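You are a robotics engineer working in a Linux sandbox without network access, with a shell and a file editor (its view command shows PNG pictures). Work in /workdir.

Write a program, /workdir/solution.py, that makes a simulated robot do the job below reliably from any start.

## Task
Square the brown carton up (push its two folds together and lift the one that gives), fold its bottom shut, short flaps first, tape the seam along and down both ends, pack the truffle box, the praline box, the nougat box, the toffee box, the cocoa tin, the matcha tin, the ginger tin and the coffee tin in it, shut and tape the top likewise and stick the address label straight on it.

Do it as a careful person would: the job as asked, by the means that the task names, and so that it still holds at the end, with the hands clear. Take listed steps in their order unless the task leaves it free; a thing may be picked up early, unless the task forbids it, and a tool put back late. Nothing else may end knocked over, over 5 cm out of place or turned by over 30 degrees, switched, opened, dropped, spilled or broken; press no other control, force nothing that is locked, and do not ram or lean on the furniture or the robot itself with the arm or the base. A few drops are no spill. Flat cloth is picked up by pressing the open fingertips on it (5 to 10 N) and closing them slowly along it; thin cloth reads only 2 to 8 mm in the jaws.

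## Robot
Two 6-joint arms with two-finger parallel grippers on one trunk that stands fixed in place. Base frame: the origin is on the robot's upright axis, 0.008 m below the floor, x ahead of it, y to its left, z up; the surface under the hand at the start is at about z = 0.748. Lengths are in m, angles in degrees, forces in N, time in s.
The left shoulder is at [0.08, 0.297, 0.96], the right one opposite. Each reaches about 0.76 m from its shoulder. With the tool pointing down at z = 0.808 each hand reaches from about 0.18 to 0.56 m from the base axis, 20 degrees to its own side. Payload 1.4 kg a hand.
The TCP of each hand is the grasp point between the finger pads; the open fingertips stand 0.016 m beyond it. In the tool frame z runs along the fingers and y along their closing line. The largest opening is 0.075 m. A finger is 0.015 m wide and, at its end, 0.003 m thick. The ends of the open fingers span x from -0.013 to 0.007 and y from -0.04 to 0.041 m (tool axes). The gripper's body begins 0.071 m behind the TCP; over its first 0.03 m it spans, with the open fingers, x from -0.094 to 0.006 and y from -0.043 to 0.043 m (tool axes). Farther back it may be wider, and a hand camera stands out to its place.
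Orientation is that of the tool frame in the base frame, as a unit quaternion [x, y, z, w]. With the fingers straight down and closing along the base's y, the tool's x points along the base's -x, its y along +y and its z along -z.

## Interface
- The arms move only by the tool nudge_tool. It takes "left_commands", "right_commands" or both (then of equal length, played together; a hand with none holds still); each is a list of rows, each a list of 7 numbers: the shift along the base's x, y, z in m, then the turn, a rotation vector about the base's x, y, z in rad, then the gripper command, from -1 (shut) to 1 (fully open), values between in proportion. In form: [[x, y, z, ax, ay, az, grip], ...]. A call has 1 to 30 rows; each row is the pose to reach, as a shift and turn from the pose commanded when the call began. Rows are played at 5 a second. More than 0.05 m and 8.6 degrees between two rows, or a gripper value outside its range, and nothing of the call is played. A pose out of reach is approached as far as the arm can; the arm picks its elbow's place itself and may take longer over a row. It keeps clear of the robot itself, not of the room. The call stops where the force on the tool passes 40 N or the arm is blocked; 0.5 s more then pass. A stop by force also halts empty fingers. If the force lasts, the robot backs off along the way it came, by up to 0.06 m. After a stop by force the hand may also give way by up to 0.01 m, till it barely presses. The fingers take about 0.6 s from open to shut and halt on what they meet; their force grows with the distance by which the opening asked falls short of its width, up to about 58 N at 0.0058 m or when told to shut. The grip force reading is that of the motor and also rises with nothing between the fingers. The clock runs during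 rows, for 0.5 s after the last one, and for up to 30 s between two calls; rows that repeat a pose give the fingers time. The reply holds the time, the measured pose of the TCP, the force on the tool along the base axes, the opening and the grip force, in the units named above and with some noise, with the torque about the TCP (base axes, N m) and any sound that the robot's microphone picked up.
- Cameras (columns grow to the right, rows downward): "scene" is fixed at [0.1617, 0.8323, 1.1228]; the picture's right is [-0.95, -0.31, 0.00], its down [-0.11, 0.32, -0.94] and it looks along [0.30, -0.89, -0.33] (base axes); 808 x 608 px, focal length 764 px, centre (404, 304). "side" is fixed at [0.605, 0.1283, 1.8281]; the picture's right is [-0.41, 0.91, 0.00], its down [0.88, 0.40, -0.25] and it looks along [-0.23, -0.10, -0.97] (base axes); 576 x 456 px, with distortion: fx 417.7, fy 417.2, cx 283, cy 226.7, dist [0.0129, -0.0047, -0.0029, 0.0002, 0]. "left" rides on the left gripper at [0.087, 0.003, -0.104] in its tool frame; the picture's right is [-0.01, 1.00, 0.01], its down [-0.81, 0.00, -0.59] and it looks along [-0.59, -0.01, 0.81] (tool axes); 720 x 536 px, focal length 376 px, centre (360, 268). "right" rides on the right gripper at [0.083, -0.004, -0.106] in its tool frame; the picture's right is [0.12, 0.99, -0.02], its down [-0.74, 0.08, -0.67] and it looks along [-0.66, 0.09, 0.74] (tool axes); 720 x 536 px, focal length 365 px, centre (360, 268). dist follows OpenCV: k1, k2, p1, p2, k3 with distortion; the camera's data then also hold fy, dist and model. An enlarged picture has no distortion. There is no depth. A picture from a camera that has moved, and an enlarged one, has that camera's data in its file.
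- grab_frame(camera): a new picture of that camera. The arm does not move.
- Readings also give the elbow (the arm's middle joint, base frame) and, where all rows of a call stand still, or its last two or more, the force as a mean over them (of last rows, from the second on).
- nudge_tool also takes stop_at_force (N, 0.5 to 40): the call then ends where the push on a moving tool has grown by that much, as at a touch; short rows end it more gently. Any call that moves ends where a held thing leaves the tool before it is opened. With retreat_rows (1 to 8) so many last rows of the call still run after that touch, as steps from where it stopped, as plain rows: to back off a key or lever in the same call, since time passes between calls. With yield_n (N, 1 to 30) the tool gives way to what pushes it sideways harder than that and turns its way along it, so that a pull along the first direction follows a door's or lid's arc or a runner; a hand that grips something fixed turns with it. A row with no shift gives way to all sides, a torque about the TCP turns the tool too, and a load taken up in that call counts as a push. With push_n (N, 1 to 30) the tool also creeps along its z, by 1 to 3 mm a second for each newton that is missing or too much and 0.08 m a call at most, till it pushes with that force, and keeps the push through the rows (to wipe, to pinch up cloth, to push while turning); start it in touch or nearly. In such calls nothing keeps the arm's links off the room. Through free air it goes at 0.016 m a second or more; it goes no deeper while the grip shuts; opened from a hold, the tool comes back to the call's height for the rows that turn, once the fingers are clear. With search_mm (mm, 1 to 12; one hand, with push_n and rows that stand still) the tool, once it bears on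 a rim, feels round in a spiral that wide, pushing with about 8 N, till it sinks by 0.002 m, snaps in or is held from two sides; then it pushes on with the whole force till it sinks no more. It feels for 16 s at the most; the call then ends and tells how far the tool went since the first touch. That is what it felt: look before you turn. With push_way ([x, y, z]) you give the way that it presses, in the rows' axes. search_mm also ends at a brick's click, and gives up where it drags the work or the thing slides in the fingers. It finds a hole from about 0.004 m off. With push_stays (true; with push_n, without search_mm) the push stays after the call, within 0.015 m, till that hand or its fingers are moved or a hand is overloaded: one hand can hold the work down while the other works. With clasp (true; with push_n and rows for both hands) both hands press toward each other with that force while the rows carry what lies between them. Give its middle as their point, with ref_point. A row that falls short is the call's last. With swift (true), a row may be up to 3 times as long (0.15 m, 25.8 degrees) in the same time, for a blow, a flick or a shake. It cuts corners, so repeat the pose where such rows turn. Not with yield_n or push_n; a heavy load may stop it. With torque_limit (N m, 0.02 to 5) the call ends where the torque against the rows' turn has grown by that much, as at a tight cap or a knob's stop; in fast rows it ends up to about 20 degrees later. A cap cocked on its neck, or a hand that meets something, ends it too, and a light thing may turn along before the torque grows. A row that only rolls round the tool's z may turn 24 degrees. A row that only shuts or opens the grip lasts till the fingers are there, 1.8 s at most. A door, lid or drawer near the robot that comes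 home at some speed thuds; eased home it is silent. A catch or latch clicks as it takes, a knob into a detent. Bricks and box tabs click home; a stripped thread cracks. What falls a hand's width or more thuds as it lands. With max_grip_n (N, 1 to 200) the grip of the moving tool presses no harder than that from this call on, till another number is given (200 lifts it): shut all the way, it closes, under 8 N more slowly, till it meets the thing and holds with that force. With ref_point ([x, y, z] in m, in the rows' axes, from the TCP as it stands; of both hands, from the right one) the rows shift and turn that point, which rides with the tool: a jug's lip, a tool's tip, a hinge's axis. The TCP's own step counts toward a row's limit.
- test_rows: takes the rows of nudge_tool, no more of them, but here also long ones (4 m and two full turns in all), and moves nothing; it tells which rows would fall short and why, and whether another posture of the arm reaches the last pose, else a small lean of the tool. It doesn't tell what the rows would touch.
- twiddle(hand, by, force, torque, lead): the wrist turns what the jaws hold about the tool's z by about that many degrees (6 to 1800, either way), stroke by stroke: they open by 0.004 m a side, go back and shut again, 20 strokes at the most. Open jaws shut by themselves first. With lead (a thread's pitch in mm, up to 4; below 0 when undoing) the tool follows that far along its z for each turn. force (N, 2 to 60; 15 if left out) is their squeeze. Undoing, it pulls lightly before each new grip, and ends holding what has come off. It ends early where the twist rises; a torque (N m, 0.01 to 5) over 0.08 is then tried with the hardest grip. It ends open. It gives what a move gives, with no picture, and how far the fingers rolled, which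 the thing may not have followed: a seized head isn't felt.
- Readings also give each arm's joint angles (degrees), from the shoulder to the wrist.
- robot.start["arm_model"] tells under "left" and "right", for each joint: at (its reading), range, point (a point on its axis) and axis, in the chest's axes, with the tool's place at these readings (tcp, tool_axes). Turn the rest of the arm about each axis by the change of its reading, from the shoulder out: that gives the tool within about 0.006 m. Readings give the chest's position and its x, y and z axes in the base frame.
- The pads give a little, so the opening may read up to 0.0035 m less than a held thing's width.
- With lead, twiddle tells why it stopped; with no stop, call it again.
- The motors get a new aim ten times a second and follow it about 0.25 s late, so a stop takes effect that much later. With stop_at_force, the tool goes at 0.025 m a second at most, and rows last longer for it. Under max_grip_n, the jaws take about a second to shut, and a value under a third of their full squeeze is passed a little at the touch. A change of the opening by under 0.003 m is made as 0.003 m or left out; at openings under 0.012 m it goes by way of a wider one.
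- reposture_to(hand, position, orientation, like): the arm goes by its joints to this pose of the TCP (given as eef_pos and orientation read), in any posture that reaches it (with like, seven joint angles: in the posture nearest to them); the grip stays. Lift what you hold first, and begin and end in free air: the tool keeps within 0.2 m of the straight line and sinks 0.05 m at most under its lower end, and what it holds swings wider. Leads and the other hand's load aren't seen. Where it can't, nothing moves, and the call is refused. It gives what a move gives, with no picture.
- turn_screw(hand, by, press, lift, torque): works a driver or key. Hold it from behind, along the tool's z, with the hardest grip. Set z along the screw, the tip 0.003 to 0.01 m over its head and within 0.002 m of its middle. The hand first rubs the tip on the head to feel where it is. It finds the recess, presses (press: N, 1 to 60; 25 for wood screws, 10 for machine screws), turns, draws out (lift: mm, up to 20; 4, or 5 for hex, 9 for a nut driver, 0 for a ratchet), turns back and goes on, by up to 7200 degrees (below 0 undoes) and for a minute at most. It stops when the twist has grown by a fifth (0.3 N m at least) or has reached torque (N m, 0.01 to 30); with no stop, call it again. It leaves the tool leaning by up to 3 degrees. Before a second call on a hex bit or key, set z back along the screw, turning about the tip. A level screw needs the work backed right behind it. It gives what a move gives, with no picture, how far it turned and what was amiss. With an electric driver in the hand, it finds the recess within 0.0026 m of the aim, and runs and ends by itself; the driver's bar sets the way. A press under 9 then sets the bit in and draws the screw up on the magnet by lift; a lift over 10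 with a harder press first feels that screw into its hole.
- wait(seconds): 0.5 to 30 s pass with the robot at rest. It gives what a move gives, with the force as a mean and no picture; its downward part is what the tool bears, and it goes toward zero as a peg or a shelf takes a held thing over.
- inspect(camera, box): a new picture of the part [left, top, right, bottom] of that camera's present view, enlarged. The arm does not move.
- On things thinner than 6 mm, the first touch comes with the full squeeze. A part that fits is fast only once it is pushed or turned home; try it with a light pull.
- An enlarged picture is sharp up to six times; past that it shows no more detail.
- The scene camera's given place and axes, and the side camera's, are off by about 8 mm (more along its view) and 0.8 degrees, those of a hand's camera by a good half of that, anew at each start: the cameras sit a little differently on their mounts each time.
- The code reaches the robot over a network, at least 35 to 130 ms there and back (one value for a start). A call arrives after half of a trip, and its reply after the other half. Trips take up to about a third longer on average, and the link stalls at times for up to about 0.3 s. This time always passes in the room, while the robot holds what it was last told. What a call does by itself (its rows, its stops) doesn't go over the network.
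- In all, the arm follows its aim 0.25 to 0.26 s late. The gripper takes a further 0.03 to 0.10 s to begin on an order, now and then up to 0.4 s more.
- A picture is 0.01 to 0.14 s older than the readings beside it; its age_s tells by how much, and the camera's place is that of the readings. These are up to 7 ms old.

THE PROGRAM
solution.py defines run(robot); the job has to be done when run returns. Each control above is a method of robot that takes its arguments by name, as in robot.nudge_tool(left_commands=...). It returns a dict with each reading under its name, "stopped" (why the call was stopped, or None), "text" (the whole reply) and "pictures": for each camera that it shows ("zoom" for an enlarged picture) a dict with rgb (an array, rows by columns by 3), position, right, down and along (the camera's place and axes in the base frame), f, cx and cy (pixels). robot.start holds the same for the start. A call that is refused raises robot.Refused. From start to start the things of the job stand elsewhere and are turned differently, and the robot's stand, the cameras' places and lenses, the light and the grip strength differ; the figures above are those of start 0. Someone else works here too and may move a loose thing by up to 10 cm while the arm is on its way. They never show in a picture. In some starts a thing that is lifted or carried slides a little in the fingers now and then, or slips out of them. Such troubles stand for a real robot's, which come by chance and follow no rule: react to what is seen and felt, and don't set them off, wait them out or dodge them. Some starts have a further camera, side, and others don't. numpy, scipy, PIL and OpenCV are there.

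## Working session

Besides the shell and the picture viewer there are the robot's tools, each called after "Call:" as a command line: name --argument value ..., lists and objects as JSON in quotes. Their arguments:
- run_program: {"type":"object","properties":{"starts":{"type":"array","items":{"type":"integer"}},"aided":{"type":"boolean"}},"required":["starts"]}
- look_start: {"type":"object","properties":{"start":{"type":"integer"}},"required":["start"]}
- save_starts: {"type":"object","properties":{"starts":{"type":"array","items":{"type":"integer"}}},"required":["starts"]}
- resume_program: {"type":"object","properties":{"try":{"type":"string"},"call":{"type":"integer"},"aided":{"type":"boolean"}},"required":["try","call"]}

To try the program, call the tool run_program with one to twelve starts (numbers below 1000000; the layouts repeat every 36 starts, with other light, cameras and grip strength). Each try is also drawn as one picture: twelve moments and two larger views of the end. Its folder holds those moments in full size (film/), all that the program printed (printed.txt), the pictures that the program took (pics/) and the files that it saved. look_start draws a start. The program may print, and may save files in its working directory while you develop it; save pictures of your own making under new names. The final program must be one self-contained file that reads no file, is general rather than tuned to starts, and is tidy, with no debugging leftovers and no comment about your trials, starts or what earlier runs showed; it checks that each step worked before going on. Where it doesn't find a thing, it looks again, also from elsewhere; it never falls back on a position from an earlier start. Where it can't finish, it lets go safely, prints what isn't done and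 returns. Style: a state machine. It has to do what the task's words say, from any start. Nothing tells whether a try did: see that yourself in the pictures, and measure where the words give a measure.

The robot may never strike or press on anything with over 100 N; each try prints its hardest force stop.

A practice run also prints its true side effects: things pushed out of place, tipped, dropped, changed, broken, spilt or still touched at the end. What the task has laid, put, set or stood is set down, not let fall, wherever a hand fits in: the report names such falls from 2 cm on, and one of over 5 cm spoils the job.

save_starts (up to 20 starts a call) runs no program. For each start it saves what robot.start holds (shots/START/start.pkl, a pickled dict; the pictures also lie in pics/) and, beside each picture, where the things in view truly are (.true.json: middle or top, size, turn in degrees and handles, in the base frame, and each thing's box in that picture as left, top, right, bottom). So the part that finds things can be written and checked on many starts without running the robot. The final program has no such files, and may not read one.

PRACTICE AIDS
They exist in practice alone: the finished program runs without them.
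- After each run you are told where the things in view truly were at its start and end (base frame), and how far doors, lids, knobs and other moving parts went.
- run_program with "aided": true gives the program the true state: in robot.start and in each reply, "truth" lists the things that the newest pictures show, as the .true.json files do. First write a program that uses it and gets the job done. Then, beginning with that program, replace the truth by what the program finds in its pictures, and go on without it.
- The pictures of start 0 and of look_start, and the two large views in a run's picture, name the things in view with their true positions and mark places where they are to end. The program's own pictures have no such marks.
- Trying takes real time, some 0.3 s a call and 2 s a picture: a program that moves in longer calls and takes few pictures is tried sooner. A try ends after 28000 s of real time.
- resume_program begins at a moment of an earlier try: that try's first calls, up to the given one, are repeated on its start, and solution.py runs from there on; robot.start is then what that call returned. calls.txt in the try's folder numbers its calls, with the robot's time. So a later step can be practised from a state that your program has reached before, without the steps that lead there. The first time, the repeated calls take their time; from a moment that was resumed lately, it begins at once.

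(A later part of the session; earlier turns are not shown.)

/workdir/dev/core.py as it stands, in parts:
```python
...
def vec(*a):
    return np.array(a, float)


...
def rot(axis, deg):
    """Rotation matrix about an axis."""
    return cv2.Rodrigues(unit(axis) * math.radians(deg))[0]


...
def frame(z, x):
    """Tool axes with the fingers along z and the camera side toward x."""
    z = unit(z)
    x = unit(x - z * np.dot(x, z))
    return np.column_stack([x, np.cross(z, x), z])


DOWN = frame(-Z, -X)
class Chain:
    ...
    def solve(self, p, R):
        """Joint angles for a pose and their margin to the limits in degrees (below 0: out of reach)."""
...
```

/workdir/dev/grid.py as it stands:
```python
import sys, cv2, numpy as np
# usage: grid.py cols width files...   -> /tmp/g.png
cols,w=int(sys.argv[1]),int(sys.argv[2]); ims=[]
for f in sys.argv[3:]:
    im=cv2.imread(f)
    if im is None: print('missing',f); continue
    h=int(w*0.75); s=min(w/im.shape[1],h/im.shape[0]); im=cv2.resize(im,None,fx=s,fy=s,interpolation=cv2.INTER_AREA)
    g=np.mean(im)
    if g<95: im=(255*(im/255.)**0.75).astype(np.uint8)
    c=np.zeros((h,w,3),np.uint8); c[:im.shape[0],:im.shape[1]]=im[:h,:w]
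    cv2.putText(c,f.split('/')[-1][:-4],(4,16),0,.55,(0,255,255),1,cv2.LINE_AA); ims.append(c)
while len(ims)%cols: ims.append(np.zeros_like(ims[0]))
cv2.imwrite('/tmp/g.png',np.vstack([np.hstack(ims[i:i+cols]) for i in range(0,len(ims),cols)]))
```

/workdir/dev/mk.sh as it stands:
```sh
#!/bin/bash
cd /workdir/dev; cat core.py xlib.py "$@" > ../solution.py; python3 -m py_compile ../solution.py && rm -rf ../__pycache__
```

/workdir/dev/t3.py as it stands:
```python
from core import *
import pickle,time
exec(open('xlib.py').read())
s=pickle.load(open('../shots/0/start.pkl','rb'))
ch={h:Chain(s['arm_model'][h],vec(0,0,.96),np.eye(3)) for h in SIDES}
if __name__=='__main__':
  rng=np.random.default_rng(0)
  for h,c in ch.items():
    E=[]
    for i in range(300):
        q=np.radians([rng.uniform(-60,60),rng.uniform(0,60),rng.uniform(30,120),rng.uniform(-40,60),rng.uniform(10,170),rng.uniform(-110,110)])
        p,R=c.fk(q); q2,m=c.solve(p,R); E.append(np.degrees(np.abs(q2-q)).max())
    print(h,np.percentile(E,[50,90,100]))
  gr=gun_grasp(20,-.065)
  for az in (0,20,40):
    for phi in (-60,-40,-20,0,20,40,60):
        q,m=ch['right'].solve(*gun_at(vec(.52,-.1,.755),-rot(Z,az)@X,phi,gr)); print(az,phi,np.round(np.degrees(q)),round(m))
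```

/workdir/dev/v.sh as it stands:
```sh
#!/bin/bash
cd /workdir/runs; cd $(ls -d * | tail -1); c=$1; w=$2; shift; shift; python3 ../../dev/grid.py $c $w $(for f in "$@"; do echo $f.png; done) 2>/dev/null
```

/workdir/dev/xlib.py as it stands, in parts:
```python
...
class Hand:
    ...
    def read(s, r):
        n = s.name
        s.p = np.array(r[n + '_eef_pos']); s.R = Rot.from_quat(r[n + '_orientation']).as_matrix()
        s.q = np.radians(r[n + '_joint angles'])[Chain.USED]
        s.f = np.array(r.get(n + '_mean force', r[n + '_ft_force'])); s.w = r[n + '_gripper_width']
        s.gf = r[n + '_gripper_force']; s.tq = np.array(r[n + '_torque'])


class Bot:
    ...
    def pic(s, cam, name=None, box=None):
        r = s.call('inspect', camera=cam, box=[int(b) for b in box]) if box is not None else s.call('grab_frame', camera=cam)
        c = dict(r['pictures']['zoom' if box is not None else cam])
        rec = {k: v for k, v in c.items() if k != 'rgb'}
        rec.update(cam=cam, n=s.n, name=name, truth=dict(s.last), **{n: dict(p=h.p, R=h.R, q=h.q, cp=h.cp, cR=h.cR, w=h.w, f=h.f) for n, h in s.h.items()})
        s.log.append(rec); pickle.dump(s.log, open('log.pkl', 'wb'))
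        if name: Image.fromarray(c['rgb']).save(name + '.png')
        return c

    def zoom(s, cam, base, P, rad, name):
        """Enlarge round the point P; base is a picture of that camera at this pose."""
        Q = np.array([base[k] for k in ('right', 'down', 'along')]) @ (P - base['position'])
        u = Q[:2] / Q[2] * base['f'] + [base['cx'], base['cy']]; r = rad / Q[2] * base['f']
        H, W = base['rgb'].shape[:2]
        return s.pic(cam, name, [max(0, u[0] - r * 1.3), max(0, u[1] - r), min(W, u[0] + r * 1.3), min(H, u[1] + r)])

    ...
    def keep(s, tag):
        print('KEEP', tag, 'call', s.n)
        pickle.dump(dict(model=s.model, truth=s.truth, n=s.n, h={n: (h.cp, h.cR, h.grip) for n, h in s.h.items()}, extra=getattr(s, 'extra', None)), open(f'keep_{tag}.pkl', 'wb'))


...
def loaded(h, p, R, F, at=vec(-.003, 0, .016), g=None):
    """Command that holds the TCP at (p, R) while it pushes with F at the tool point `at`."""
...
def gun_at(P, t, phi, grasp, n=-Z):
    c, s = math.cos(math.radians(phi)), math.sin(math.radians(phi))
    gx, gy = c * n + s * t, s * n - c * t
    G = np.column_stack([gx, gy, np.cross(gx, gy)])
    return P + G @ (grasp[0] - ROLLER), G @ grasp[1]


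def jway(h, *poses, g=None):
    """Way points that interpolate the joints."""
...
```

Call:
resume_program --try "010_start0" --call 35 --aided true

```text
start 0: the program ran to its end; ended at 73 s after 20 calls; force stops 0; side effects: order carton right is still touched; picture: runs/016_start0/film.png
truly, at the start (base frame, m): brown carton middle [0.387, 0.045, 0.749], turned -89.0 degrees; truffle box middle [0.423, 0.257, 0.766], turned -152.0 degrees; brown carton inside top [0.343, 0.044, 0.831], turned -89.0 degrees; praline box middle [0.328, 0.382, 0.766], turned 79.0 degrees; nougat box middle [0.602, 0.26, 0.766], turned 83.0 degrees; toffee box middle [0.51, 0.197, 0.766], turned -107.0 degrees; cocoa tin middle [0.322, 0.272, 0.766], turned 84.0 degrees; matcha tin middle [0.476, 0.336, 0.766], turned -6.0 degrees; ginger tin middle [0.392, 0.38, 0.766], turned 173.0 degrees; coffee tin middle [0.311, 0.206, 0.766], turned 79.0 degrees; address label middle [0.366, -0.559, 0.823], turned -68.0 degrees; brown carton back bottom flap middle [0.3, -0.117, 0.759], turned to 0.0 degrees (shut 90.0, open 0.0); brown carton front bottom flap middle [0.296, 0.043, 0.749], turned to 0.0 degrees (shut 90.0, open 0.0); brown carton left bottom flap middle [0.299, 0.078, 0.756], turned to 0.0 degrees (shut 90.0, open 0.0); brown carton back wall middle [0.391, -0.115, 0.759], turned to 178.0 degrees (shut 90.0, open 0.0); brown carton left wall middle [0.387, 0.08, 0.756], turned to 2.0 degrees (shut 90.0, open 0.0)
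truly, at the end (base frame, m): brown carton middle [0.389, 0.013, 0.749], turned -90.0 degrees; truffle box middle [0.423, 0.257, 0.766], turned -152.0 degrees; praline box middle [0.328, 0.382, 0.766], turned 79.0 degrees; nougat box middle [0.602, 0.26, 0.766], turned 83.0 degrees; toffee box middle [0.51, 0.197, 0.766], turned -107.0 degrees; cocoa tin middle [0.322, 0.272, 0.766], turned 84.0 degrees; matcha tin middle [0.476, 0.336, 0.766], turned -6.0 degrees; ginger tin middle [0.392, 0.38, 0.766], turned 173.0 degrees; coffee tin middle [0.311, 0.206, 0.766], turned 79.0 degrees; address label middle [0.366, -0.559, 0.823], turned -68.0 degrees; brown carton left wall middle [0.389, 0.138, 0.831], turned to 95.7 degrees (shut 90.0, open 0.0); brown carton right wall middle [0.39, -0.096, 0.831], turned to 95.7 degrees (shut 90.0, open 0.0); brown carton left bottom flap middle [0.302, 0.138, 0.831], turned to -0.0 degrees (shut 90.0, open 0.0); brown carton right bottom flap middle [0.302, -0.096, 0.831], turned to -0.0 degrees (shut 90.0, open 0.0); brown carton left top flap middle [0.477, 0.138, 0.831], turned to 1.1 degrees (shut 90.0, open 0.0); brown carton right top flap middle [0.477, -0.095, 0.831], turned to -0.0 degrees (shut 90.0, open 0.0)
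truly, parts that move: brown carton back bottom flap turns from 90 (shut) to 0 (open) degrees: 0 at the start, 0 to 0 on the way, 0 at the end; brown carton front bottom flap turns from 90 (shut) to 0 (open) degrees: 0 at the start, 0 to 0 on the way, 0 at the end; brown carton left bottom flap turns from 90 (shut) to 0 (open) degrees: 0 at the start, 0 to 0 on the way, -0 at the end; brown carton back wall turns from 90 (shut) to 0 (open) degrees: 178 at the start, 47.7 to 178 on the way, 47.7 at the end; brown carton left wall turns from 90 (shut) to 0 (open) degrees: 2 at the start, 2 to 132.3 on the way, 95.7 at the end; brown carton right wall turns from 90 (shut) to 0 (open) degrees: 90.5 at the start, 78.1 to 132.3 on the way, 95.7 at the end; brown carton left top flap turns from 90 (shut) to 0 (open) degrees: 0 at the start, 0 to 1.2 on the way, 1.1 at the end; brown carton right bottom flap turns from 90 (shut) to 0 (open) degrees: -0 at the start, -0 to -0 on the way, -0 at the end
[0.3902 0.1587 0.7479] [ 0.3882 -0.069   0.914 ]
#36 l [0.3828 0.1734 0.8024] e [-1  4 -6] F [ 0.8 -0.1 -1.6] w0.0
#36 r [ 0.3846 -0.0686  0.9277] e [ 1  3 17] F [-2.5 -2.1  4.3] w0.0
#37 l [0.385  0.1756 0.8024] e [ 1  3 -3] F [-3.4  0.5  1.4] w0.0
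  TRUTH  C [0.391, 0.042, 0.749] yaw -89.0 tilt 0; left wall 93; left bottom flap 0; right wall 93; left top flap 0; back wall 87; right bottom flap -0
#39 r [ 0.3861 -0.0727  0.9271] e [ 2 12 26] F [0.6 0.5 8.2] w0.0
  TRUTH  C [0.391, 0.042, 0.749] yaw -89.0 tilt 0; left wall 93; left bottom flap 0; right wall 93; left top flap 0; right bottom flap -0; back wall 87
KEEP pre call 40
  TRUTH 110 C [0.391, 0.042, 0.749] yaw -89.0 tilt 0; left wall 102; left bottom flap 0; right wall 102; left top flap 0; right bottom flap -0; back wall 78
  TRUTH rel C [0.391, 0.042, 0.749] yaw -89.0 tilt 0; left wall 78; left bottom flap 0; right wall 78; left top flap 0; right bottom flap -0; back wall 102
  TRUTH 120 C [0.392, 0.03, 0.749] yaw -89.0 tilt 0; left wall 114; left bottom flap 0; right wall 114; left top flap 0; right bottom flap -0
  TRUTH rel C [0.392, 0.03, 0.749] yaw -89.0 tilt 0; left wall 86; left bottom flap 0; right wall 86; left top flap 0; right bottom flap -0; back wall 94
  TRUTH 130 C [0.39, -0.008, 0.751] yaw -90.0 tilt 1; left wall 132; left bottom flap -0; right wall 132; left top flap 1; back wall 48; right top flap -0
  TRUTH rel C [0.389, -0.011, 0.749] yaw -90.0 tilt 0; right wall 94; left wall 94; right bottom flap -0; right top flap -0; left bottom flap -0; left top flap 1
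```

```bash
cd /workdir/dev; cat > hull.py <<'E'
def hull(w=0.):
    P=[]
    for s in (1,-1):
        for x in (-.013,.007):
            for y in (0,.0023): P.append((x,s*(w/2+y),.016))
        for x,y in ((-.094,.004),(.007,.024),(-.05,.024)): P.append((x,s*(w/2+y),-.062))
        for x in (-.094,.006):
            for z in (-.071,-.101): P.append((x,s*.043,z))
    for z in (-.11,-.16,-.2):
        for a in range(0,360,45): P.append((-.044+.04*math.cos(math.radians(a)),.04*math.sin(math.radians(a)),z))
    for d in np.vstack([np.eye(3),-np.eye(3)]): P.append(tuple(vec(.095,0,-.118)+.018*d))
    return np.array(P)
E
cat > /tmp/q.py <<'E'
from t3 import *
exec(open('hull.py').read())
zt=.74; c=ch['right']
def tool(g,psi,kind):
    d=rot(Y,psi)@X   # psi 0 forward, 90 down
    z=math.cos(math.radians(g))*Y+math.sin(math.radians(g))*d
    if kind=='edge': return frame(z,d-Y*1e-3 if g else d)   # triangle side faces the wall
    if kind=='cam': return frame(z,-d)
    return frame(z,np.cross(Y,d)*(1 if kind=='padA' else -1))
def marg(x,w,hz,g,psi,kind):
    R=tool(g,psi,kind); H=hull(.075 if kind in('edge','cam') else 0)
    p=vec(x,-w,zt+hz)-R@vec(-.003,0,.016)
    P=H@R.T+p
    m=c.solve(p,R)[1]
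    m=min(m,(P[:,2].min()-zt-.04)*1e3+5)
    if (P[:,1]>-w+.004).any(): m=-99
    lo=P[P[:,2]<.94]
    if len(lo): m=min(m,(lo[:,0].min()-.16)*1e3)
    return m
for w in (.119,.084):
  for kind,gs in (('edge',(0,15,30,45)),('padA',(73,)),('padB',(73,))):
    for g in gs:
      for x in (.38,.45,.52):
        s=''
        for hz in (.08,.16):
            s+=' | '+''.join('#' if (m:=marg(x,w,hz,g,psi,kind))>8 else '+' if m>0 else '.' for psi in range(-90,271,10))
        print(w,kind,g,x,s)
print('psi from -90(up) 0 fwd at col 9, 90 down at col 18, 180 back col 27')
E
./q < /tmp/q.py
```

```text
0.119 edge 0 0.38  | ..................................... | .....................................
0.119 edge 0 0.45  | ..................................... | .....................................
0.119 edge 0 0.52  | ..................................... | .....................................
0.119 edge 15 0.38  | ..................................... | ...........############..............
0.119 edge 15 0.45  | ..................................... | ..........+###########...............
0.119 edge 15 0.52  | ..................................... | .........+##########+................
0.119 edge 30 0.38  | ..................................... | .....................................
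0.119 edge 30 0.45  | ..................................... | .....................................
0.119 edge 30 0.52  | ..................................... | .....................................
0.119 edge 45 0.38  | ..................................... | .....................................
0.119 edge 45 0.45  | ..................................... | .....................................
0.119 edge 45 0.52  | ..................................... | .....................................
0.119 padA 73 0.38  | ..................................... | .....................................
0.119 padA 73 0.45  | ..................................... | .....................................
0.119 padA 73 0.52  | ..................................... | .....................................
0.119 padB 73 0.38  | ..................................... | .....................................
0.119 padB 73 0.45  | ..................................... | .....................................
0.119 padB 73 0.52  | ..................................... | .....................................
0.084 edge 0 0.38  | ..................................... | ................+++++++++++++........
0.084 edge 0 0.45  | ..................................... | ..........++++++++++++++++++++.......
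0.084 edge 0 0.52  | ..................................... | .......+++++++++++++++++++++++.......
0.084 edge 15 0.38  | ..................................... | ...........+############+............
0.084 edge 15 0.45  | ..................................... | ..........+############..............
0.084 edge 15 0.52  | ..................................... | .........+###########+...............
0.084 edge 30 0.38  | ..................................... | .....................................
0.084 edge 30 0.45  | ..................................... | .....................................
0.084 edge 30 0.52  | ..................................... | .....................................
0.084 edge 45 0.38  | ..................................... | .....................................
0.084 edge 45 0.45  | ..................................... | .....................................
0.084 edge 45 0.52  | ..................................... | .....................................
0.084 padA 73 0.38  | ..................................... | .....................................
0.084 padA 73 0.45  | ..................................... | .....................................
0.084 padA 73 0.52  | ..................................... | .....................................
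0.084 padB 73 0.38  | ..................................... | .....................................
0.084 padB 73 0.45  | ..................................... | .....................................
0.084 padB 73 0.52  | ..................................... | .....................................
psi from -90(up) 0 fwd at col 9, 90 down at col 18, 180 back col 27
```

```bash
cd /workdir/dev; cat > /tmp/q.py <<'E'
from t3 import *
exec(open('hull.py').read())
zt=.74; c=ch['right']
def tool(g,psi,kind):
    d=rot(Y,psi)@X   # psi 0 forward, 90 down
    z=math.cos(math.radians(g))*Y+math.sin(math.radians(g))*d
    if kind=='edge': return frame(z,d)
    if kind=='cam': return frame(z,-d)
    return frame(z,np.cross(Y,d)*(1 if kind=='padA' else -1))
def marg(x,w,hz,g,psi,kind):
    R=tool(g,psi,kind); H=hull(.075 if kind in('edge','cam') else .04)
    p=vec(x,-w,zt+hz)-R@vec(-.003,0,.016)
    P=H@R.T+p
    dy=P[:,1].max()+w; p=p-Y*dy; P=P-Y*dy
    m=c.solve(p,R)[1]
    m=min(m,(P[:,2].min()-zt-.04)*1e3+5)
    lo=P[P[:,2]<.94]
    if len(lo): m=min(m,(lo[:,0].min()-.16)*1e3)
    return m
for w in (.119,.084):
  for kind,gs in (('edge',(15,30,45)),('cam',(15,30,)),('padA',(30,50,73,)),('padB',(30,50,73,))):
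    for g in gs:
      for x in (.38,.46):
        s=''
        for hz in (.08,.16):
            s+=' | '+''.join('#' if (m:=marg(x,w,hz,g,psi,kind))>8 else '+' if m>0 else '.' for psi in range(-90,271,10))
        print(w,kind,g,x,s)
print('psi from -90(up) 0 fwd at col 9, 90 down at col 18, 180 back col 27')
E
./q < /tmp/q.py
```

```text
0.119 edge 15 0.38  | ..................................... | ...........###########+..............
0.119 edge 15 0.46  | ..................................... | ..........+##########+...............
0.119 edge 30 0.38  | .............##########.............. | ...........+##########+..............
0.119 edge 30 0.46  | ............+#########............... | ..........+##########................
0.119 edge 45 0.38  | .............#########+.............. | ...........++########+...............
0.119 edge 45 0.46  | ............+########................ | ...........#########+................
0.119 cam 15 0.38  | ..................................... | ..........+############+.............
0.119 cam 15 0.46  | ..................................... | .........+############+..............
0.119 cam 30 0.38  | ..................+.................. | ...........############..............
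0.119 cam 30 0.46  | ..................+.................. | ..........###########+...............
0.119 padA 30 0.38  | ..............#######+............... | ..........############+..............
0.119 padA 30 0.46  | ..............#######+............... | .........+##########+................
0.119 padA 50 0.38  | .............#########+.............. | ..........+##########+...............
0.119 padA 50 0.46  | .............########................ | ..........##########.................
0.119 padA 73 0.38  | ............#########+............... | ..........+#########+................
0.119 padA 73 0.46  | ............########................. | ..........#########..................
0.119 padB 30 0.38  | ..................................... | .....................................
0.119 padB 30 0.46  | ..................................... | .....................................
0.119 padB 50 0.38  | ..................................... | .....................................
0.119 padB 50 0.46  | ..................................... | .....................................
0.119 padB 73 0.38  | ..................................... | .....................................
0.119 padB 73 0.46  | ..................................... | .....................................
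0.084 edge 15 0.38  | ..................................... | ...........+############+............
0.084 edge 15 0.46  | ..................................... | ..........+############..............
0.084 edge 30 0.38  | .............##########+............. | ...........+###########..............
0.084 edge 30 0.46  | ............+#########............... | ..........+##########+...............
0.084 edge 45 0.38  | .............##########.............. | ...........+##########...............
0.084 edge 45 0.46  | ............+########+............... | ..........+#########+................
0.084 cam 15 0.38  | ..................................... | ..........+##############............
0.084 cam 15 0.46  | ..................................... | .........+#############+.............
0.084 cam 30 0.38  | ..................+.................. | ...........############+.............
0.084 cam 30 0.46  | ..................+.................. | ..........############+..............
0.084 padA 30 0.38  | ..............#######+............... | ..........+############..............
0.084 padA 30 0.46  | ..............#######+............... | .........+###########+...............
0.084 padA 50 0.38  | .............#########+.............. | ..........+##########+...............
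0.084 padA 50 0.46  | .............########................ | ..........##########.................
0.084 padA 73 0.38  | ............#########+............... | ..........+#########+................
0.084 padA 73 0.46  | ............########................. | ..........#########..................
0.084 padB 30 0.38  | ..................................... | .....................................
0.084 padB 30 0.46  | ..................................... | .....................................
0.084 padB 50 0.38  | ..................................... | .....................................
0.084 padB 50 0.46  | ..................................... | .....................................
0.084 padB 73 0.38  | ..................................... | .....................................
0.084 padB 73 0.46  | ..................................... | .....................................
psi from -90(up) 0 fwd at col 9, 90 down at col 18, 180 back col 27
```

```bash
cd /workdir/dev; cat > /tmp/q.py <<'E'
from t3 import *
def grasp(lean,rev,gx=-.065):
    R=rot(Y,-lean)@DOWN
    if rev: R=R@rot(Z,180)
    return vec(gx,-.0165,0),R
zt=.74
def path(c,t,H):
    top=zt+H+.0115; L=.115+.0035+.0115
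    return [(c-t*L+Z*(top-.06),range(0,41,10)),(c-t*L+Z*top,range(0,41,10)),(c-t*.06+Z*top,range(-60,31,10)),(c+Z*top,range(-60,31,10)),(c+t*.06+Z*top,range(-60,31,10)),(c+t*L+Z*top,range(-90,-44,10)),(c+t*L+Z*(top-.06),range(-75,-54,10)),(c+t*L+Z*(top-.06),[-40])]
def score(c,t,gr):
    m=99
    for H in (.101,.181):
      for P,phis in path(c,t,H):
        m=min(m,max(ch['right'].solve(*gun_at(P,t,phi,gr))[1] for phi in phis))
    return m
ys=(-.15,-.1,-.05,0,.05,.1)
for az in (90,105,120,135,150,165,180):
  print('az',az,'  leans 0,15,30,45; cols y',ys)
  for x in (.35,.4,.45,.5,.55):
    print(x,' | '.join(''.join('%4d'%max(-99,score(vec(x,y,0),rot(Z,az)@X,grasp(lean,1))) for y in ys) for lean in (0,15,30,45)))
E
./q < /tmp/q.py
```

```text
az 90   leans 0,15,30,45; cols y (-0.15, -0.1, -0.05, 0, 0.05, 0.1)
0.35    2   1   3 -26 -73 -99 |    0 -51 -99 -99 -99 -99 |  -89 -99 -99 -99 -99 -99 |  -99 -99 -99 -99 -99 -99
0.4    8   7   7 -37 -84 -99 |   10 -37 -87 -99 -99 -99 |  -90 -99 -99 -99 -99 -99 |  -99 -99 -99 -99 -99 -99
0.45   17  16  -8 -52 -98 -99 |    6 -39 -86 -99 -99 -99 |  -93 -99 -99 -99 -99 -99 |  -99 -99 -99 -99 -99 -99
0.5   26  14 -28 -71 -99 -99 |   -8 -51 -95 -99 -99 -99 |  -99 -99 -99 -99 -99 -99 |  -99 -99 -99 -99 -99 -99
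0.55   28 -10 -50 -92 -99 -99 |  -30 -70 -99 -99 -99 -99 |  -99 -99 -99 -99 -99 -99 |  -99 -99 -99 -99 -99 -99
az 105   leans 0,15,30,45; cols y (-0.15, -0.1, -0.05, 0, 0.05, 0.1)
0.35   15  10   7  11 -13 -61 |   10  10  -4 -50 -98 -99 |  -18 -60 -99 -99 -99 -99 |  -74 -99 -99 -99 -99 -99
0.4   20  19  17  19 -19 -66 |   15  14   2 -44 -90 -99 |   -4 -50 -97 -99 -99 -99 |  -77 -99 -99 -99 -99 -99
0.45   25  26  26  16 -29 -75 |   21  19  -1 -46 -93 -99 |   -1 -46 -93 -99 -99 -99 |  -81 -99 -99 -99 -99 -99
0.5   28  29  30   1 -43 -88 |   26  24 -12 -56 -99 -99 |    2 -33 -82 -99 -99 -99 |  -89 -99 -99 -99 -99 -99
0.55   32  33  26 -16 -60 -99 |   31  13 -28 -71 -99 -99 |   -5 -51 -97 -99 -99 -99 |  -99 -99 -99 -99 -99 -99
az 120   leans 0,15,30,45; cols y (-0.15, -0.1, -0.05, 0, 0.05, 0.1)
0.35   11  18  20  20  23   7 |   15  15  16  16 -10 -56 |   15  13 -18 -62 -99 -99 |  -31 -48 -91 -99 -99 -99
0.4   11  18  26  28  29   6 |   22  21  21  21  -7 -53 |   17  17  -1 -33 -81 -99 |  -14 -41 -84 -99 -99 -99
0.45   13  19  27  30  31   0 |   29  28  27  26  -9 -55 |   22  21   3 -28 -77 -99 |    1 -36 -81 -99 -99 -99
0.5   15  21  29  34  35  -9 |   36  34  32  27 -16 -62 |   26  25   8 -34 -83 -99 |  -26 -37 -81 -99 -99 -99
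0.55   18  24  32  39  21 -23 |   42  39  37  14 -28 -73 |   -4   0   0 -44 -93 -99 |  -62 -59 -67 -99 -99 -99
az 135   leans 0,15,30,45; cols y (-0.15, -0.1, -0.05, 0, 0.05, 0.1)
0.35    1   7  14  21  28  30 |   20  21  22  23  24  25 |   16  17  18  18   1 -38 |    1  -3 -18 -51 -93 -99
0.4    0   7  13  20  28  33 |   24  29  29  30  30  30 |   21  22  22  22   8 -31 |    0   5   0 -38 -80 -99
0.45    1   7  14  21  28  37 |   25  35  36  36  35  30 |   19  27  27  26  12 -27 |  -32 -28 -28 -33 -72 -99
0.5    2   9  15  22  29  38 |   29  34  39  42  41  25 |  -15  -9  -7 -10 -18 -30 |  -68 -64 -65 -70 -79 -94
0.55    5  11  17  24  32  38 |    3   9  11   8   1  -9 |  -53 -47 -46 -49 -56 -67 |  -99 -99 -99 -99 -99 -99
az 150   leans 0,15,30,45; cols y (-0.15, -0.1, -0.05, 0, 0.05, 0.1)
0.35  -10  -3   2   9  15  22 |   10  18  27  32  34  35 |   18  20  22  23  25  26 |  -11  -4  -2  -5 -16 -39
0.4  -12  -5   1   8  14  21 |    8  16  26  35  40  41 |    6  15  18  15   8  -4 |  -37 -33 -34 -39 -49 -63
0.45  -12  -4   1   8  15  22 |    6  17  28  32  30  18 |  -29 -21 -18 -20 -28 -40 |  -73 -69 -70 -75 -85 -98
0.5   -9  -2   3   9  16  23 |  -13  -4   0  -2  -9 -20 |  -67 -59 -57 -59 -66 -77 |  -99 -99 -99 -99 -99 -99
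0.55   -5   0   5   3  -4 -15 |  -53 -45 -42 -44 -51 -61 |  -99 -99 -97 -99 -99 -99 |  -99 -99 -99 -99 -99 -99
az 165   leans 0,15,30,45; cols y (-0.15, -0.1, -0.05, 0, 0.05, 0.1)
0.35  -20 -20 -10  -3   3   9 |   -2   3  10  19  30  34 |  -11   2   6   3  -4 -17 |  -39 -36 -38 -45 -57 -73
0.4  -45 -26 -11  -4   2   9 |   -8  -2   6  17  16   3 |  -43 -34 -31 -33 -40 -53 |  -75 -73 -75 -81 -92 -99
0.45  -17 -22 -10  -3   2   9 |  -39 -23 -16 -17 -23 -35 |  -81 -73 -70 -72 -79 -91 |  -99 -99 -99 -99 -99 -99
0.5  -29 -15  -7  -5 -14 -28 |  -79 -65 -58 -59 -65 -76 |  -99 -99 -99 -99 -99 -99 |  -99 -99 -99 -99 -99 -99
0.55  -45 -43 -44 -50 -59 -71 |  -99 -99 -99 -99 -99 -99 |  -99 -99 -99 -99 -99 -99 |  -99 -99 -99 -99 -99 -99
az 180   leans 0,15,30,45; cols y (-0.15, -0.1, -0.05, 0, 0.05, 0.1)
0.35  -99 -67 -18 -19  -9  -2 |  -35 -12  -7   0   0 -13 |  -52 -45 -43 -46 -55 -68 |  -72 -72 -77 -86 -99 -99
0.4  -99 -67 -18 -19  -9  -2 |  -75 -54 -40 -36 -41 -52 |  -92 -85 -83 -86 -93 -99 |  -99 -99 -99 -99 -99 -99
0.45  -99 -17 -35 -15 -23 -39 |  -99 -97 -84 -79 -83 -93 |  -99 -99 -99 -99 -99 -99 |  -99 -99 -99 -99 -99 -99
0.5  -99 -42 -47 -55 -67 -82 |  -99 -99 -99 -99 -99 -99 |  -99 -99 -99 -99 -99 -99 |  -99 -99 -99 -99 -99 -99
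0.55  -99 -88 -93 -99 -99 -99 |  -99 -99 -99 -99 -99 -99 |  -99 -99 -99 -99 -99 -99 |  -99 -99 -99 -99 -99 -99
```

```bash
cd /workdir/dev; cat > lay.py <<'E'
import json,glob,numpy as np,cv2,math,pickle
def truth(s):
    T={}
    for f in glob.glob(f'/workdir/shots/{s}/pics/*.true.json'):
        for t in json.load(open(f))['things']: T[t['name']]=t
    return T
if __name__=='__main__':
  ims=[]
  for s in range(18):
    T=truth(s); T={**truth(s+36),**T}; S=330
    st=pickle.load(open(f'/workdir/shots/{s}/start.pkl','rb')); c=st['pictures']['side']
    zt=T['brown carton']['foot_top_z'][0]
    v,u=np.mgrid[0:int(.9*S),0:int(1.4*S)]
    P=np.stack([.95-v/S,.65-u/S,np.full(u.shape,zt)],-1)-c['position']
    Q=P@np.array([c['right'],c['down'],c['along']]).T
    im=cv2.remap(c['rgb'][...,::-1],(Q[...,0]/Q[...,2]*c['f']+c['cx']).astype('f4'),(Q[...,1]/Q[...,2]*c['f']+c['cy']).astype('f4'),cv2.INTER_LINEAR)
    im=np.clip(im*(140/np.percentile(im,70)),0,255).astype('u1').copy()
    px=lambda x,y:(int((.65-y)*S),int((.95-x)*S))
    for n,t in T.items():
        if n.endswith(('tin','box')): cv2.circle(im,px(*t['centre'][:2]),9,(0,255,0),1)
    cv2.circle(im,px(.40,-.03),int(.14*S),(255,0,0),1)
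    for y in (.3,-.3): cv2.circle(im,px(.06,y),int(.48*S),(0,0,255),1)
    cv2.putText(im,str(s),(4,16),0,.6,(0,255,255),2); ims.append(im)
  cv2.imwrite('/tmp/g.png',np.vstack([np.hstack(ims[i:i+3]) for i in range(0,9,3)]))
  cv2.imwrite('/tmp/h.png',np.vstack([np.hstack(ims[i:i+3]) for i in range(9,18,3)]))
E
python3 lay.py
```

```text
(no output)
```

View /tmp/g.png

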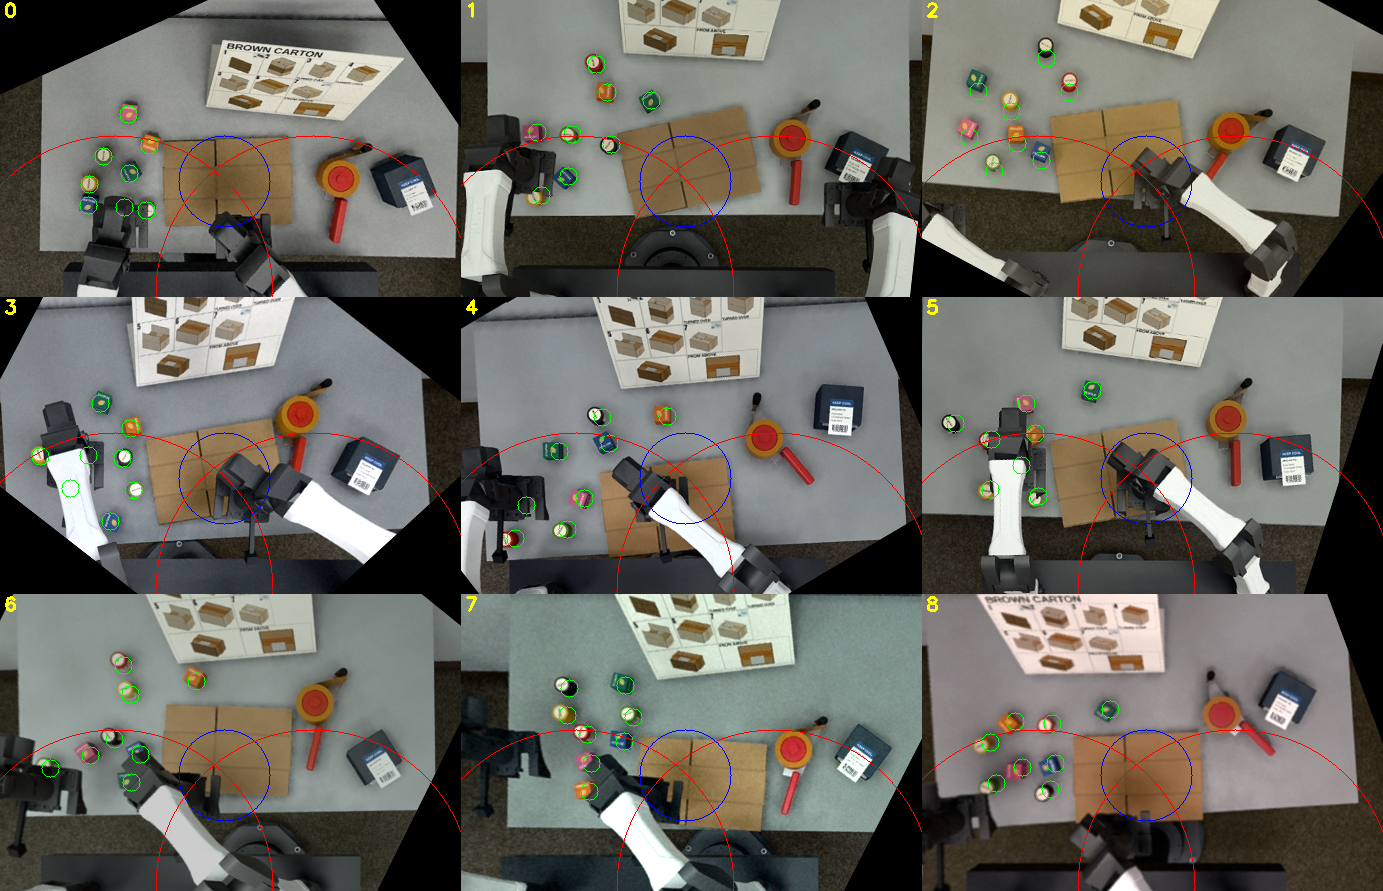

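View /tmp/h.png

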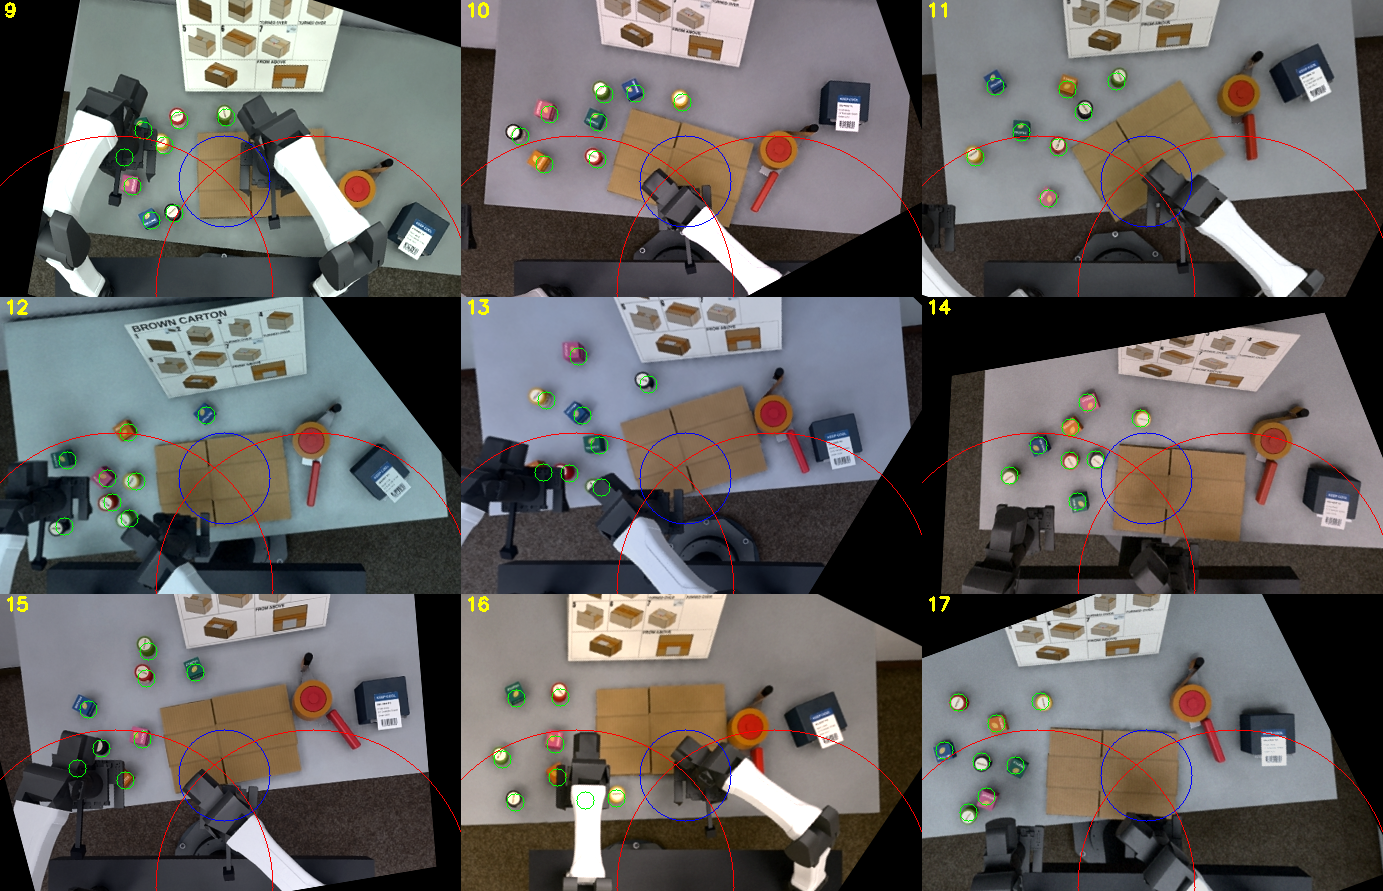

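```bash
cd /workdir/dev; cat hull.py >> xlib.py; cat >> xlib.py <<'E'


TIP = vec(-.003, 0, .016)


def clasp_pose(c, n, d, w, g=30):
    """Open fingertips on a wall: c carton centre, n inward normal, d the way the tool leans."""
    R = frame(math.cos(math.radians(g)) * n + math.sin(math.radians(g)) * d, d)
    return c - n * w - R @ vec(-.013, 0, .016), R


def brief(b, *names):
    o = []
    for n, t in b.last.items():
        if n.startswith('brown carton') and 'inside' not in n:
            k = ''.join(w[0] for w in n.split()[2:]) if n != 'brown carton' else 'C'
            k = {'bw': 'Bw', 'bbf': 'Bb', 'btf': 'Bt'}.get(k, k)
            o.append(k + ('=%.0f' % t['now'] if 'now' in t else '') + ('@%.3f,%.3f,%.3f' % tuple(t['centre']) if k in names else ''))
    print('  T', ' '.join(o))
E
cat > e13.py <<'E'

def run(robot):
    k=pickle.load(open('/workdir/runs/016_start0/keep_pre.pkl','rb'))
    b=Bot(robot,k['model']); b.n=55; b.L.grip=b.Rh.grip=-1; zt=.748
    c=vec(.389,.020,zt+.083); w=.1185
    def poses(c,psi,gap=0,F=0):
        d=rot(Y,psi)@X; o={}
        for h,n in ((b.L,-Y),(b.Rh,Y)):
            p,R=clasp_pose(c,n,d,w+gap)
            o[h.name]=loaded(h,p,R,n*F+Z*(.45 if F else 0),g=1)
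        return o
    def go(ps,**k): b.go(left=[p['left'] for p in ps],right=[p['right'] for p in ps],**k)
    b.go(left=[(b.L.p+vec(0,.03,.05),None)],right=[(b.Rh.p+vec(0,-.05,.02),None)],say=False)
    ps=poses(c+Z*.02,42,.05)
    b.go(left=jway(b.L,ps['left']),right=jway(b.Rh,ps['right']),say=False)
    go([poses(c,42,.015)],hold=1)
    b.pic('scene','a'); brief(b,'C','lw','rw')
    go([poses(c,42,0),poses(c,42,0,6)],hold=2,step=.008,turn=2)
    b.pic('scene','b'); brief(b,'C','lw','rw')
    def at(th): 
        return vec(.389-.03*th/90,.02-.05*th/90,zt+.015+.13*math.sin(math.radians(th))+.083*math.cos(math.radians(th)))
    for ths in ((0,15,30,45),(60,75,90)):
        go([poses(at(t),42+t,0,6) for t in ths],hold=1,step=.015,turn=4)
        b.pic('scene',f'c{ths[-1]}'); brief(b,'C','lw','rw','lbf','ltf')
    b.keep('up')
    e=at(90)-Z*.016
    go([poses(e,132,0,6)],hold=2,step=.005)
    b.pic('scene','d'); brief(b,'C','lw','rw')
    go([poses(e,132,0,0),poses(e,132,.04)],hold=2,step=.008)
    b.pic('scene','e'); brief(b,'C','lw','rw','lbf','ltf')
    b.keep('stand')
E
./mk.sh e13.py; ./q <<'E'
from t3 import *
zt=.748
for th in (0,30,60,90):
  c=vec(.389-.03*th/90,.02-.05*th/90,zt+.13*math.sin(math.radians(th))+.083*math.cos(math.radians(th)))
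  print(th,[np.round(np.degrees((s:=ch[h].solve(*clasp_pose(c,n,rot(Y,42+th)@X,.1185)))[0])).tolist()+[round(s[1])] for h,n in (('left',-Y),('right',Y))])
E
```

```text
0 [[5.0, 24.0, 157.0, -54.0, 33.0, -85.0, 18], [14.0, 27.0, 157.0, -63.0, 41.0, -76.0, 18]]
30 [[7.0, 7.0, 136.0, 8.0, 33.0, -77.0, 31], [9.0, 7.0, 136.0, 6.0, 34.0, -75.0, 32]]
60 [[9.0, 20.0, 112.0, 45.0, 29.0, -72.0, 27], [4.0, 21.0, 110.0, 53.0, 29.0, -81.0, 27]]
90 [[10.0, 42.0, 91.0, 72.0, 24.0, -71.0, 16], [1.0, 45.0, 88.0, 87.0, 29.0, -88.0, 1]]
```

```bash
cd /workdir/dev; sed -i 's/.02-.05\*th/.02-.025*th/; s/42/38/g; s/132/128/g' e13.py; ./mk.sh e13.py
```

```text
(no output)
```

Call:
resume_program --try "016_start0" --call 55 --aided true

```text
start 0: the program ran to its end; ended at 98 s after 15 calls; force stops 0; side effects: order carton left is still touched; picture: runs/017_start0/film.png
truly, at the start (base frame, m): brown carton middle [0.387, 0.045, 0.749], turned -89.0 degrees; truffle box middle [0.423, 0.257, 0.766], turned -152.0 degrees; brown carton inside top [0.343, 0.044, 0.831], turned -89.0 degrees; praline box middle [0.328, 0.382, 0.766], turned 79.0 degrees; nougat box middle [0.602, 0.26, 0.766], turned 83.0 degrees; toffee box middle [0.51, 0.197, 0.766], turned -107.0 degrees; cocoa tin middle [0.322, 0.272, 0.766], turned 84.0 degrees; matcha tin middle [0.476, 0.336, 0.766], turned -6.0 degrees; ginger tin middle [0.392, 0.38, 0.766], turned 173.0 degrees; coffee tin middle [0.311, 0.206, 0.766], turned 79.0 degrees; address label middle [0.366, -0.559, 0.823], turned -68.0 degrees; brown carton back bottom flap middle [0.3, -0.117, 0.759], turned to 0.0 degrees (shut 90.0, open 0.0); brown carton front bottom flap middle [0.296, 0.043,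 0.749], turned to 0.0 degrees (shut 90.0, open 0.0); brown carton left bottom flap middle [0.299, 0.078, 0.756], turned to 0.0 degrees (shut 90.0, open 0.0); brown carton back wall middle [0.391, -0.115, 0.759], turned to 178.0 degrees (shut 90.0, open 0.0); brown carton left wall middle [0.387, 0.08, 0.756], turned to 2.0 degrees (shut 90.0, open 0.0)
truly, at the end (base frame, m): brown carton middle [0.354, 0.164, 0.749], turned -85.0 degrees; truffle box middle [0.421, 0.307, 0.766], turned -176.0 degrees; brown carton inside top [0.309, 0.16, 0.831], turned -85.0 degrees; praline box middle [0.361, 0.392, 0.766], turned 82.0 degrees; nougat box middle [0.602, 0.26, 0.766], turned 83.0 degrees; toffee box middle [0.521, 0.229, 0.766], turned -139.0 degrees; cocoa tin middle [0.328, 0.302, 0.766], turned 60.0 degrees; matcha tin middle [0.476, 0.336, 0.766], turned -6.0 degrees; ginger tin middle [0.407, 0.38, 0.766], turned 165.0 degrees; coffee tin middle [0.282, 0.296, 0.766], turned 91.0 degrees; address label middle [0.366, -0.559, 0.823], turned -68.0 degrees; brown carton left wall middle [0.35, 0.214, 0.799], turned to 34.9 degrees (shut 90.0, open 0.0); brown carton left top flap middle [0.437, 0.221, 0.798], turned to 1.1 degrees (shut 90.0, open 0.0); brown carton left bottom flap middle [0.262, 0.207, 0.799], turned to -0.0 degrees (shut 90.0, open 0.0); brown carton back wall middle [0.364, 0.033, 0.845], turned to 145.1 degrees (shut 90.0, open 0.0); brown carton front top flap middle [0.445, 0.171, 0.75], turned to 0.7 degrees (shut 90.0, open 0.0)
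truly, parts that move: brown carton back bottom flap turns from 90 (shut) to 0 (open) degrees: 0 at the start, 0 to 0 on the way, 0 at the end; brown carton front bottom flap turns from 90 (shut) to 0 (open) degrees: 0 at the start, 0 to 0 on the way, 0 at the end; brown carton left bottom flap turns from 90 (shut) to 0 (open) degrees: 0 at the start, 0 to 0 on the way, -0 at the end; brown carton back wall turns from 90 (shut) to 0 (open) degrees: 178 at the start, 47.7 to 178 on the way, 145.1 at the end; brown carton left wall turns from 90 (shut) to 0 (open) degrees: 2 at the start, 2 to 132.3 on the way, 34.9 at the end; brown carton right wall turns from 90 (shut) to 0 (open) degrees: 90.5 at the start, 40.3 to 132.3 on the way, 40.3 at the end; brown carton left top flap turns from 90 (shut) to 0 (open) degrees: 0 at the start, 0 to 1.2 on the way, 1.1 at the end; brown carton right bottom flap turns from 90 (shut) to 0 (open) degrees: -0 at the start, -0 to 1.7 on the way, 1.7 at the end
#59 l [0.3912 0.1689 0.8325] e [ 0 -5  4] F [ 0.7  1.8 -0.5] w74.9
#59 r [ 0.3924 -0.1319  0.8305] e [1 2 2] F [-0.5 -0.6  0.8] w74.9
  T C@0.390,0.028,0.749 rw=76@0.392,-0.108,0.829 lw=76@0.389,0.125,0.829 rtf=-0 lbf=-0 rbf=-0 ltf=1
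#61 l [0.3882 0.1508 0.8348] e [ 6  9 -3] F [-0.7  5.4 -0.1] w74.9
#61 r [ 0.3917 -0.1137  0.8329] e [  8 -13  -7] F [ 0.2 -4.8 -1.8] w74.9
  T C@0.398,0.029,0.750 lw=83@0.385,0.136,0.831 rw=83@0.414,-0.096,0.831 rbf=1 lbf=-0 ltf=1 rtf=-0
#63 l [0.3683 0.1284 0.9224] e [-2 -1  0] F [-3.3  1.4  0.1] w74.9
#63 r [ 0.3708 -0.1136  0.9189] e [ 0  1 -4] F [-0.4 -0.6 -0.1] w74.9
  T C@0.382,0.056,0.770 rw=63@0.395,-0.081,0.869 rbf=2 lw=63@0.374,0.148,0.828 Bw=117 rtf=-0 lbf=-0@0.287,0.140,0.829
#65 l [0.3604 0.1104 0.9098] e [ 1 -8  9] F [1.4 0.5 1.2] w74.9
#65 r [ 0.3596 -0.1251  0.9034] e [0 3 3] F [ 1.9 -1.6 -0.4] w74.9
  T C@0.357,0.112,0.749 Bw=132 lw=48@0.357,0.175,0.812 rw=48@0.357,-0.058,0.810 rtf=-0 Bt=0
KEEP up call 66
#67 l [0.3602 0.1114 0.894 ] e [ 1 -6  9] F [-0.4 -0.3  1.5] w74.9
#67 r [ 0.3606 -0.1255  0.8892] e [1 2 5] F [-1.9  0.2  1.3] w74.9
  T C@0.356,0.126,0.749 lw=40@0.355,0.181,0.805 Bw=140 rw=40@0.358,-0.051,0.802 ltf=1 rtf=-0
#69 l [0.3569 0.1636 0.8828] e [  0 -10   8] F [-3.2 -2.   1.3] w74.9
#69 r [ 0.3574 -0.1787  0.8771] e [0 5 3] F [-3.2  1.   0.4] w74.9
  T C@0.354,0.164,0.749 lw=35@0.350,0.214,0.799 ltf=1@0.437,0.221,0.798 lbf=-0@0.262,0.207,0.799 Bw=145 ftf=1
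KEEP stand call 70
```

```bash
cd /workdir/dev; ./v.sh 3 440 a b c45 c90 d e
```

```text
(no output)
```

View /tmp/g.png

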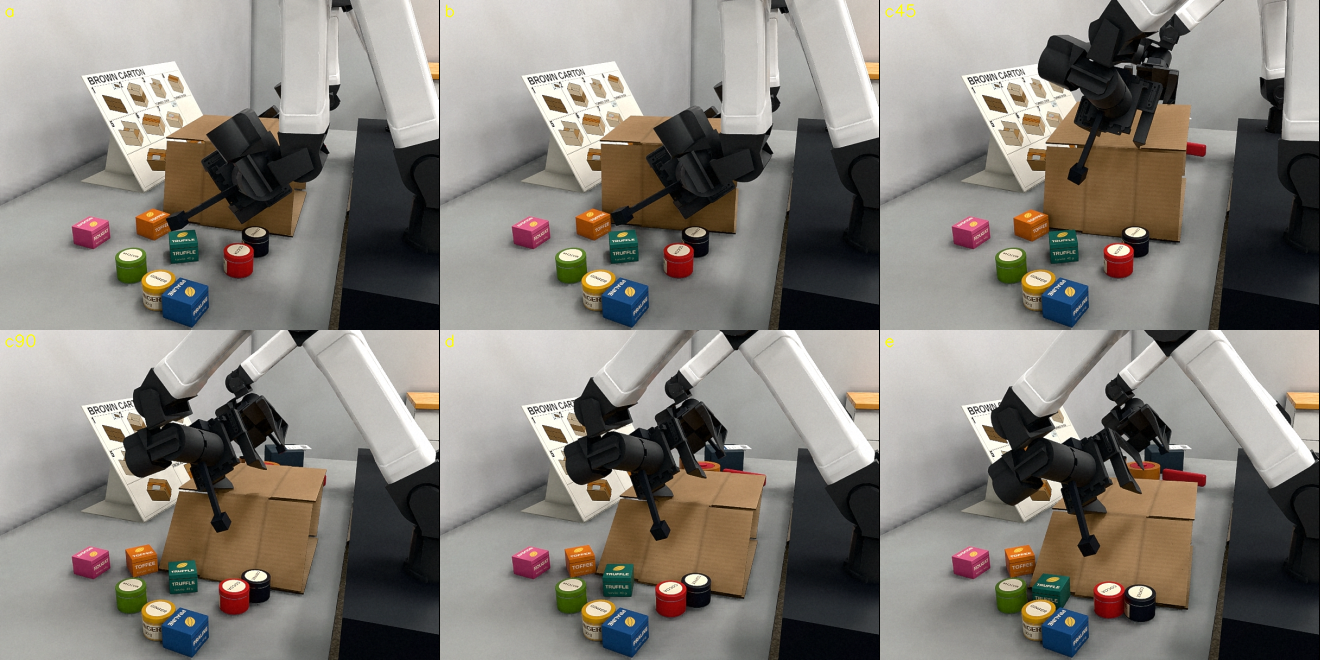

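```bash
cd /workdir/dev; cat > e14.py <<'E'

def run(robot):
    k=pickle.load(open('/workdir/runs/016_start0/keep_pre.pkl','rb'))
    b=Bot(robot,k['model']); b.n=59; b.L.grip=b.Rh.grip=1; zt=.748
    c=vec(.389,.018,zt+.083); w=.1185
    def poses(c,psi,gap=0,F=0):
        d=rot(Y,psi)@X; o={}
        for h,n in ((b.L,-Y),(b.Rh,Y)):
            p,R=clasp_pose(c,n,d,w+gap)
            o[h.name]=loaded(h,p,R,n*F+Z*(.45 if F else 0),g=1)
        return o
    def go(ps,**k): b.go(left=[p['left'] for p in ps],right=[p['right'] for p in ps],**k)
    go([poses(c,38,0),poses(c,38,0,10)],hold=2,step=.008,turn=2)
    b.pic('scene','b'); brief(b,'C','lw','rw')
    b.pic('left','l0'); b.pic('right','r0')
    for i,dz in enumerate((.015,.03,.05)):
        go([poses(c+Z*dz,38,0,10)],hold=2,step=.005,turn=4)
        b.pic('scene',f'c{i}'); brief(b,'C','lw','rw')
    b.pic('left','l1'); b.pic('right','r1')
E
./mk.sh e14.py
```

```text
(no output)
```

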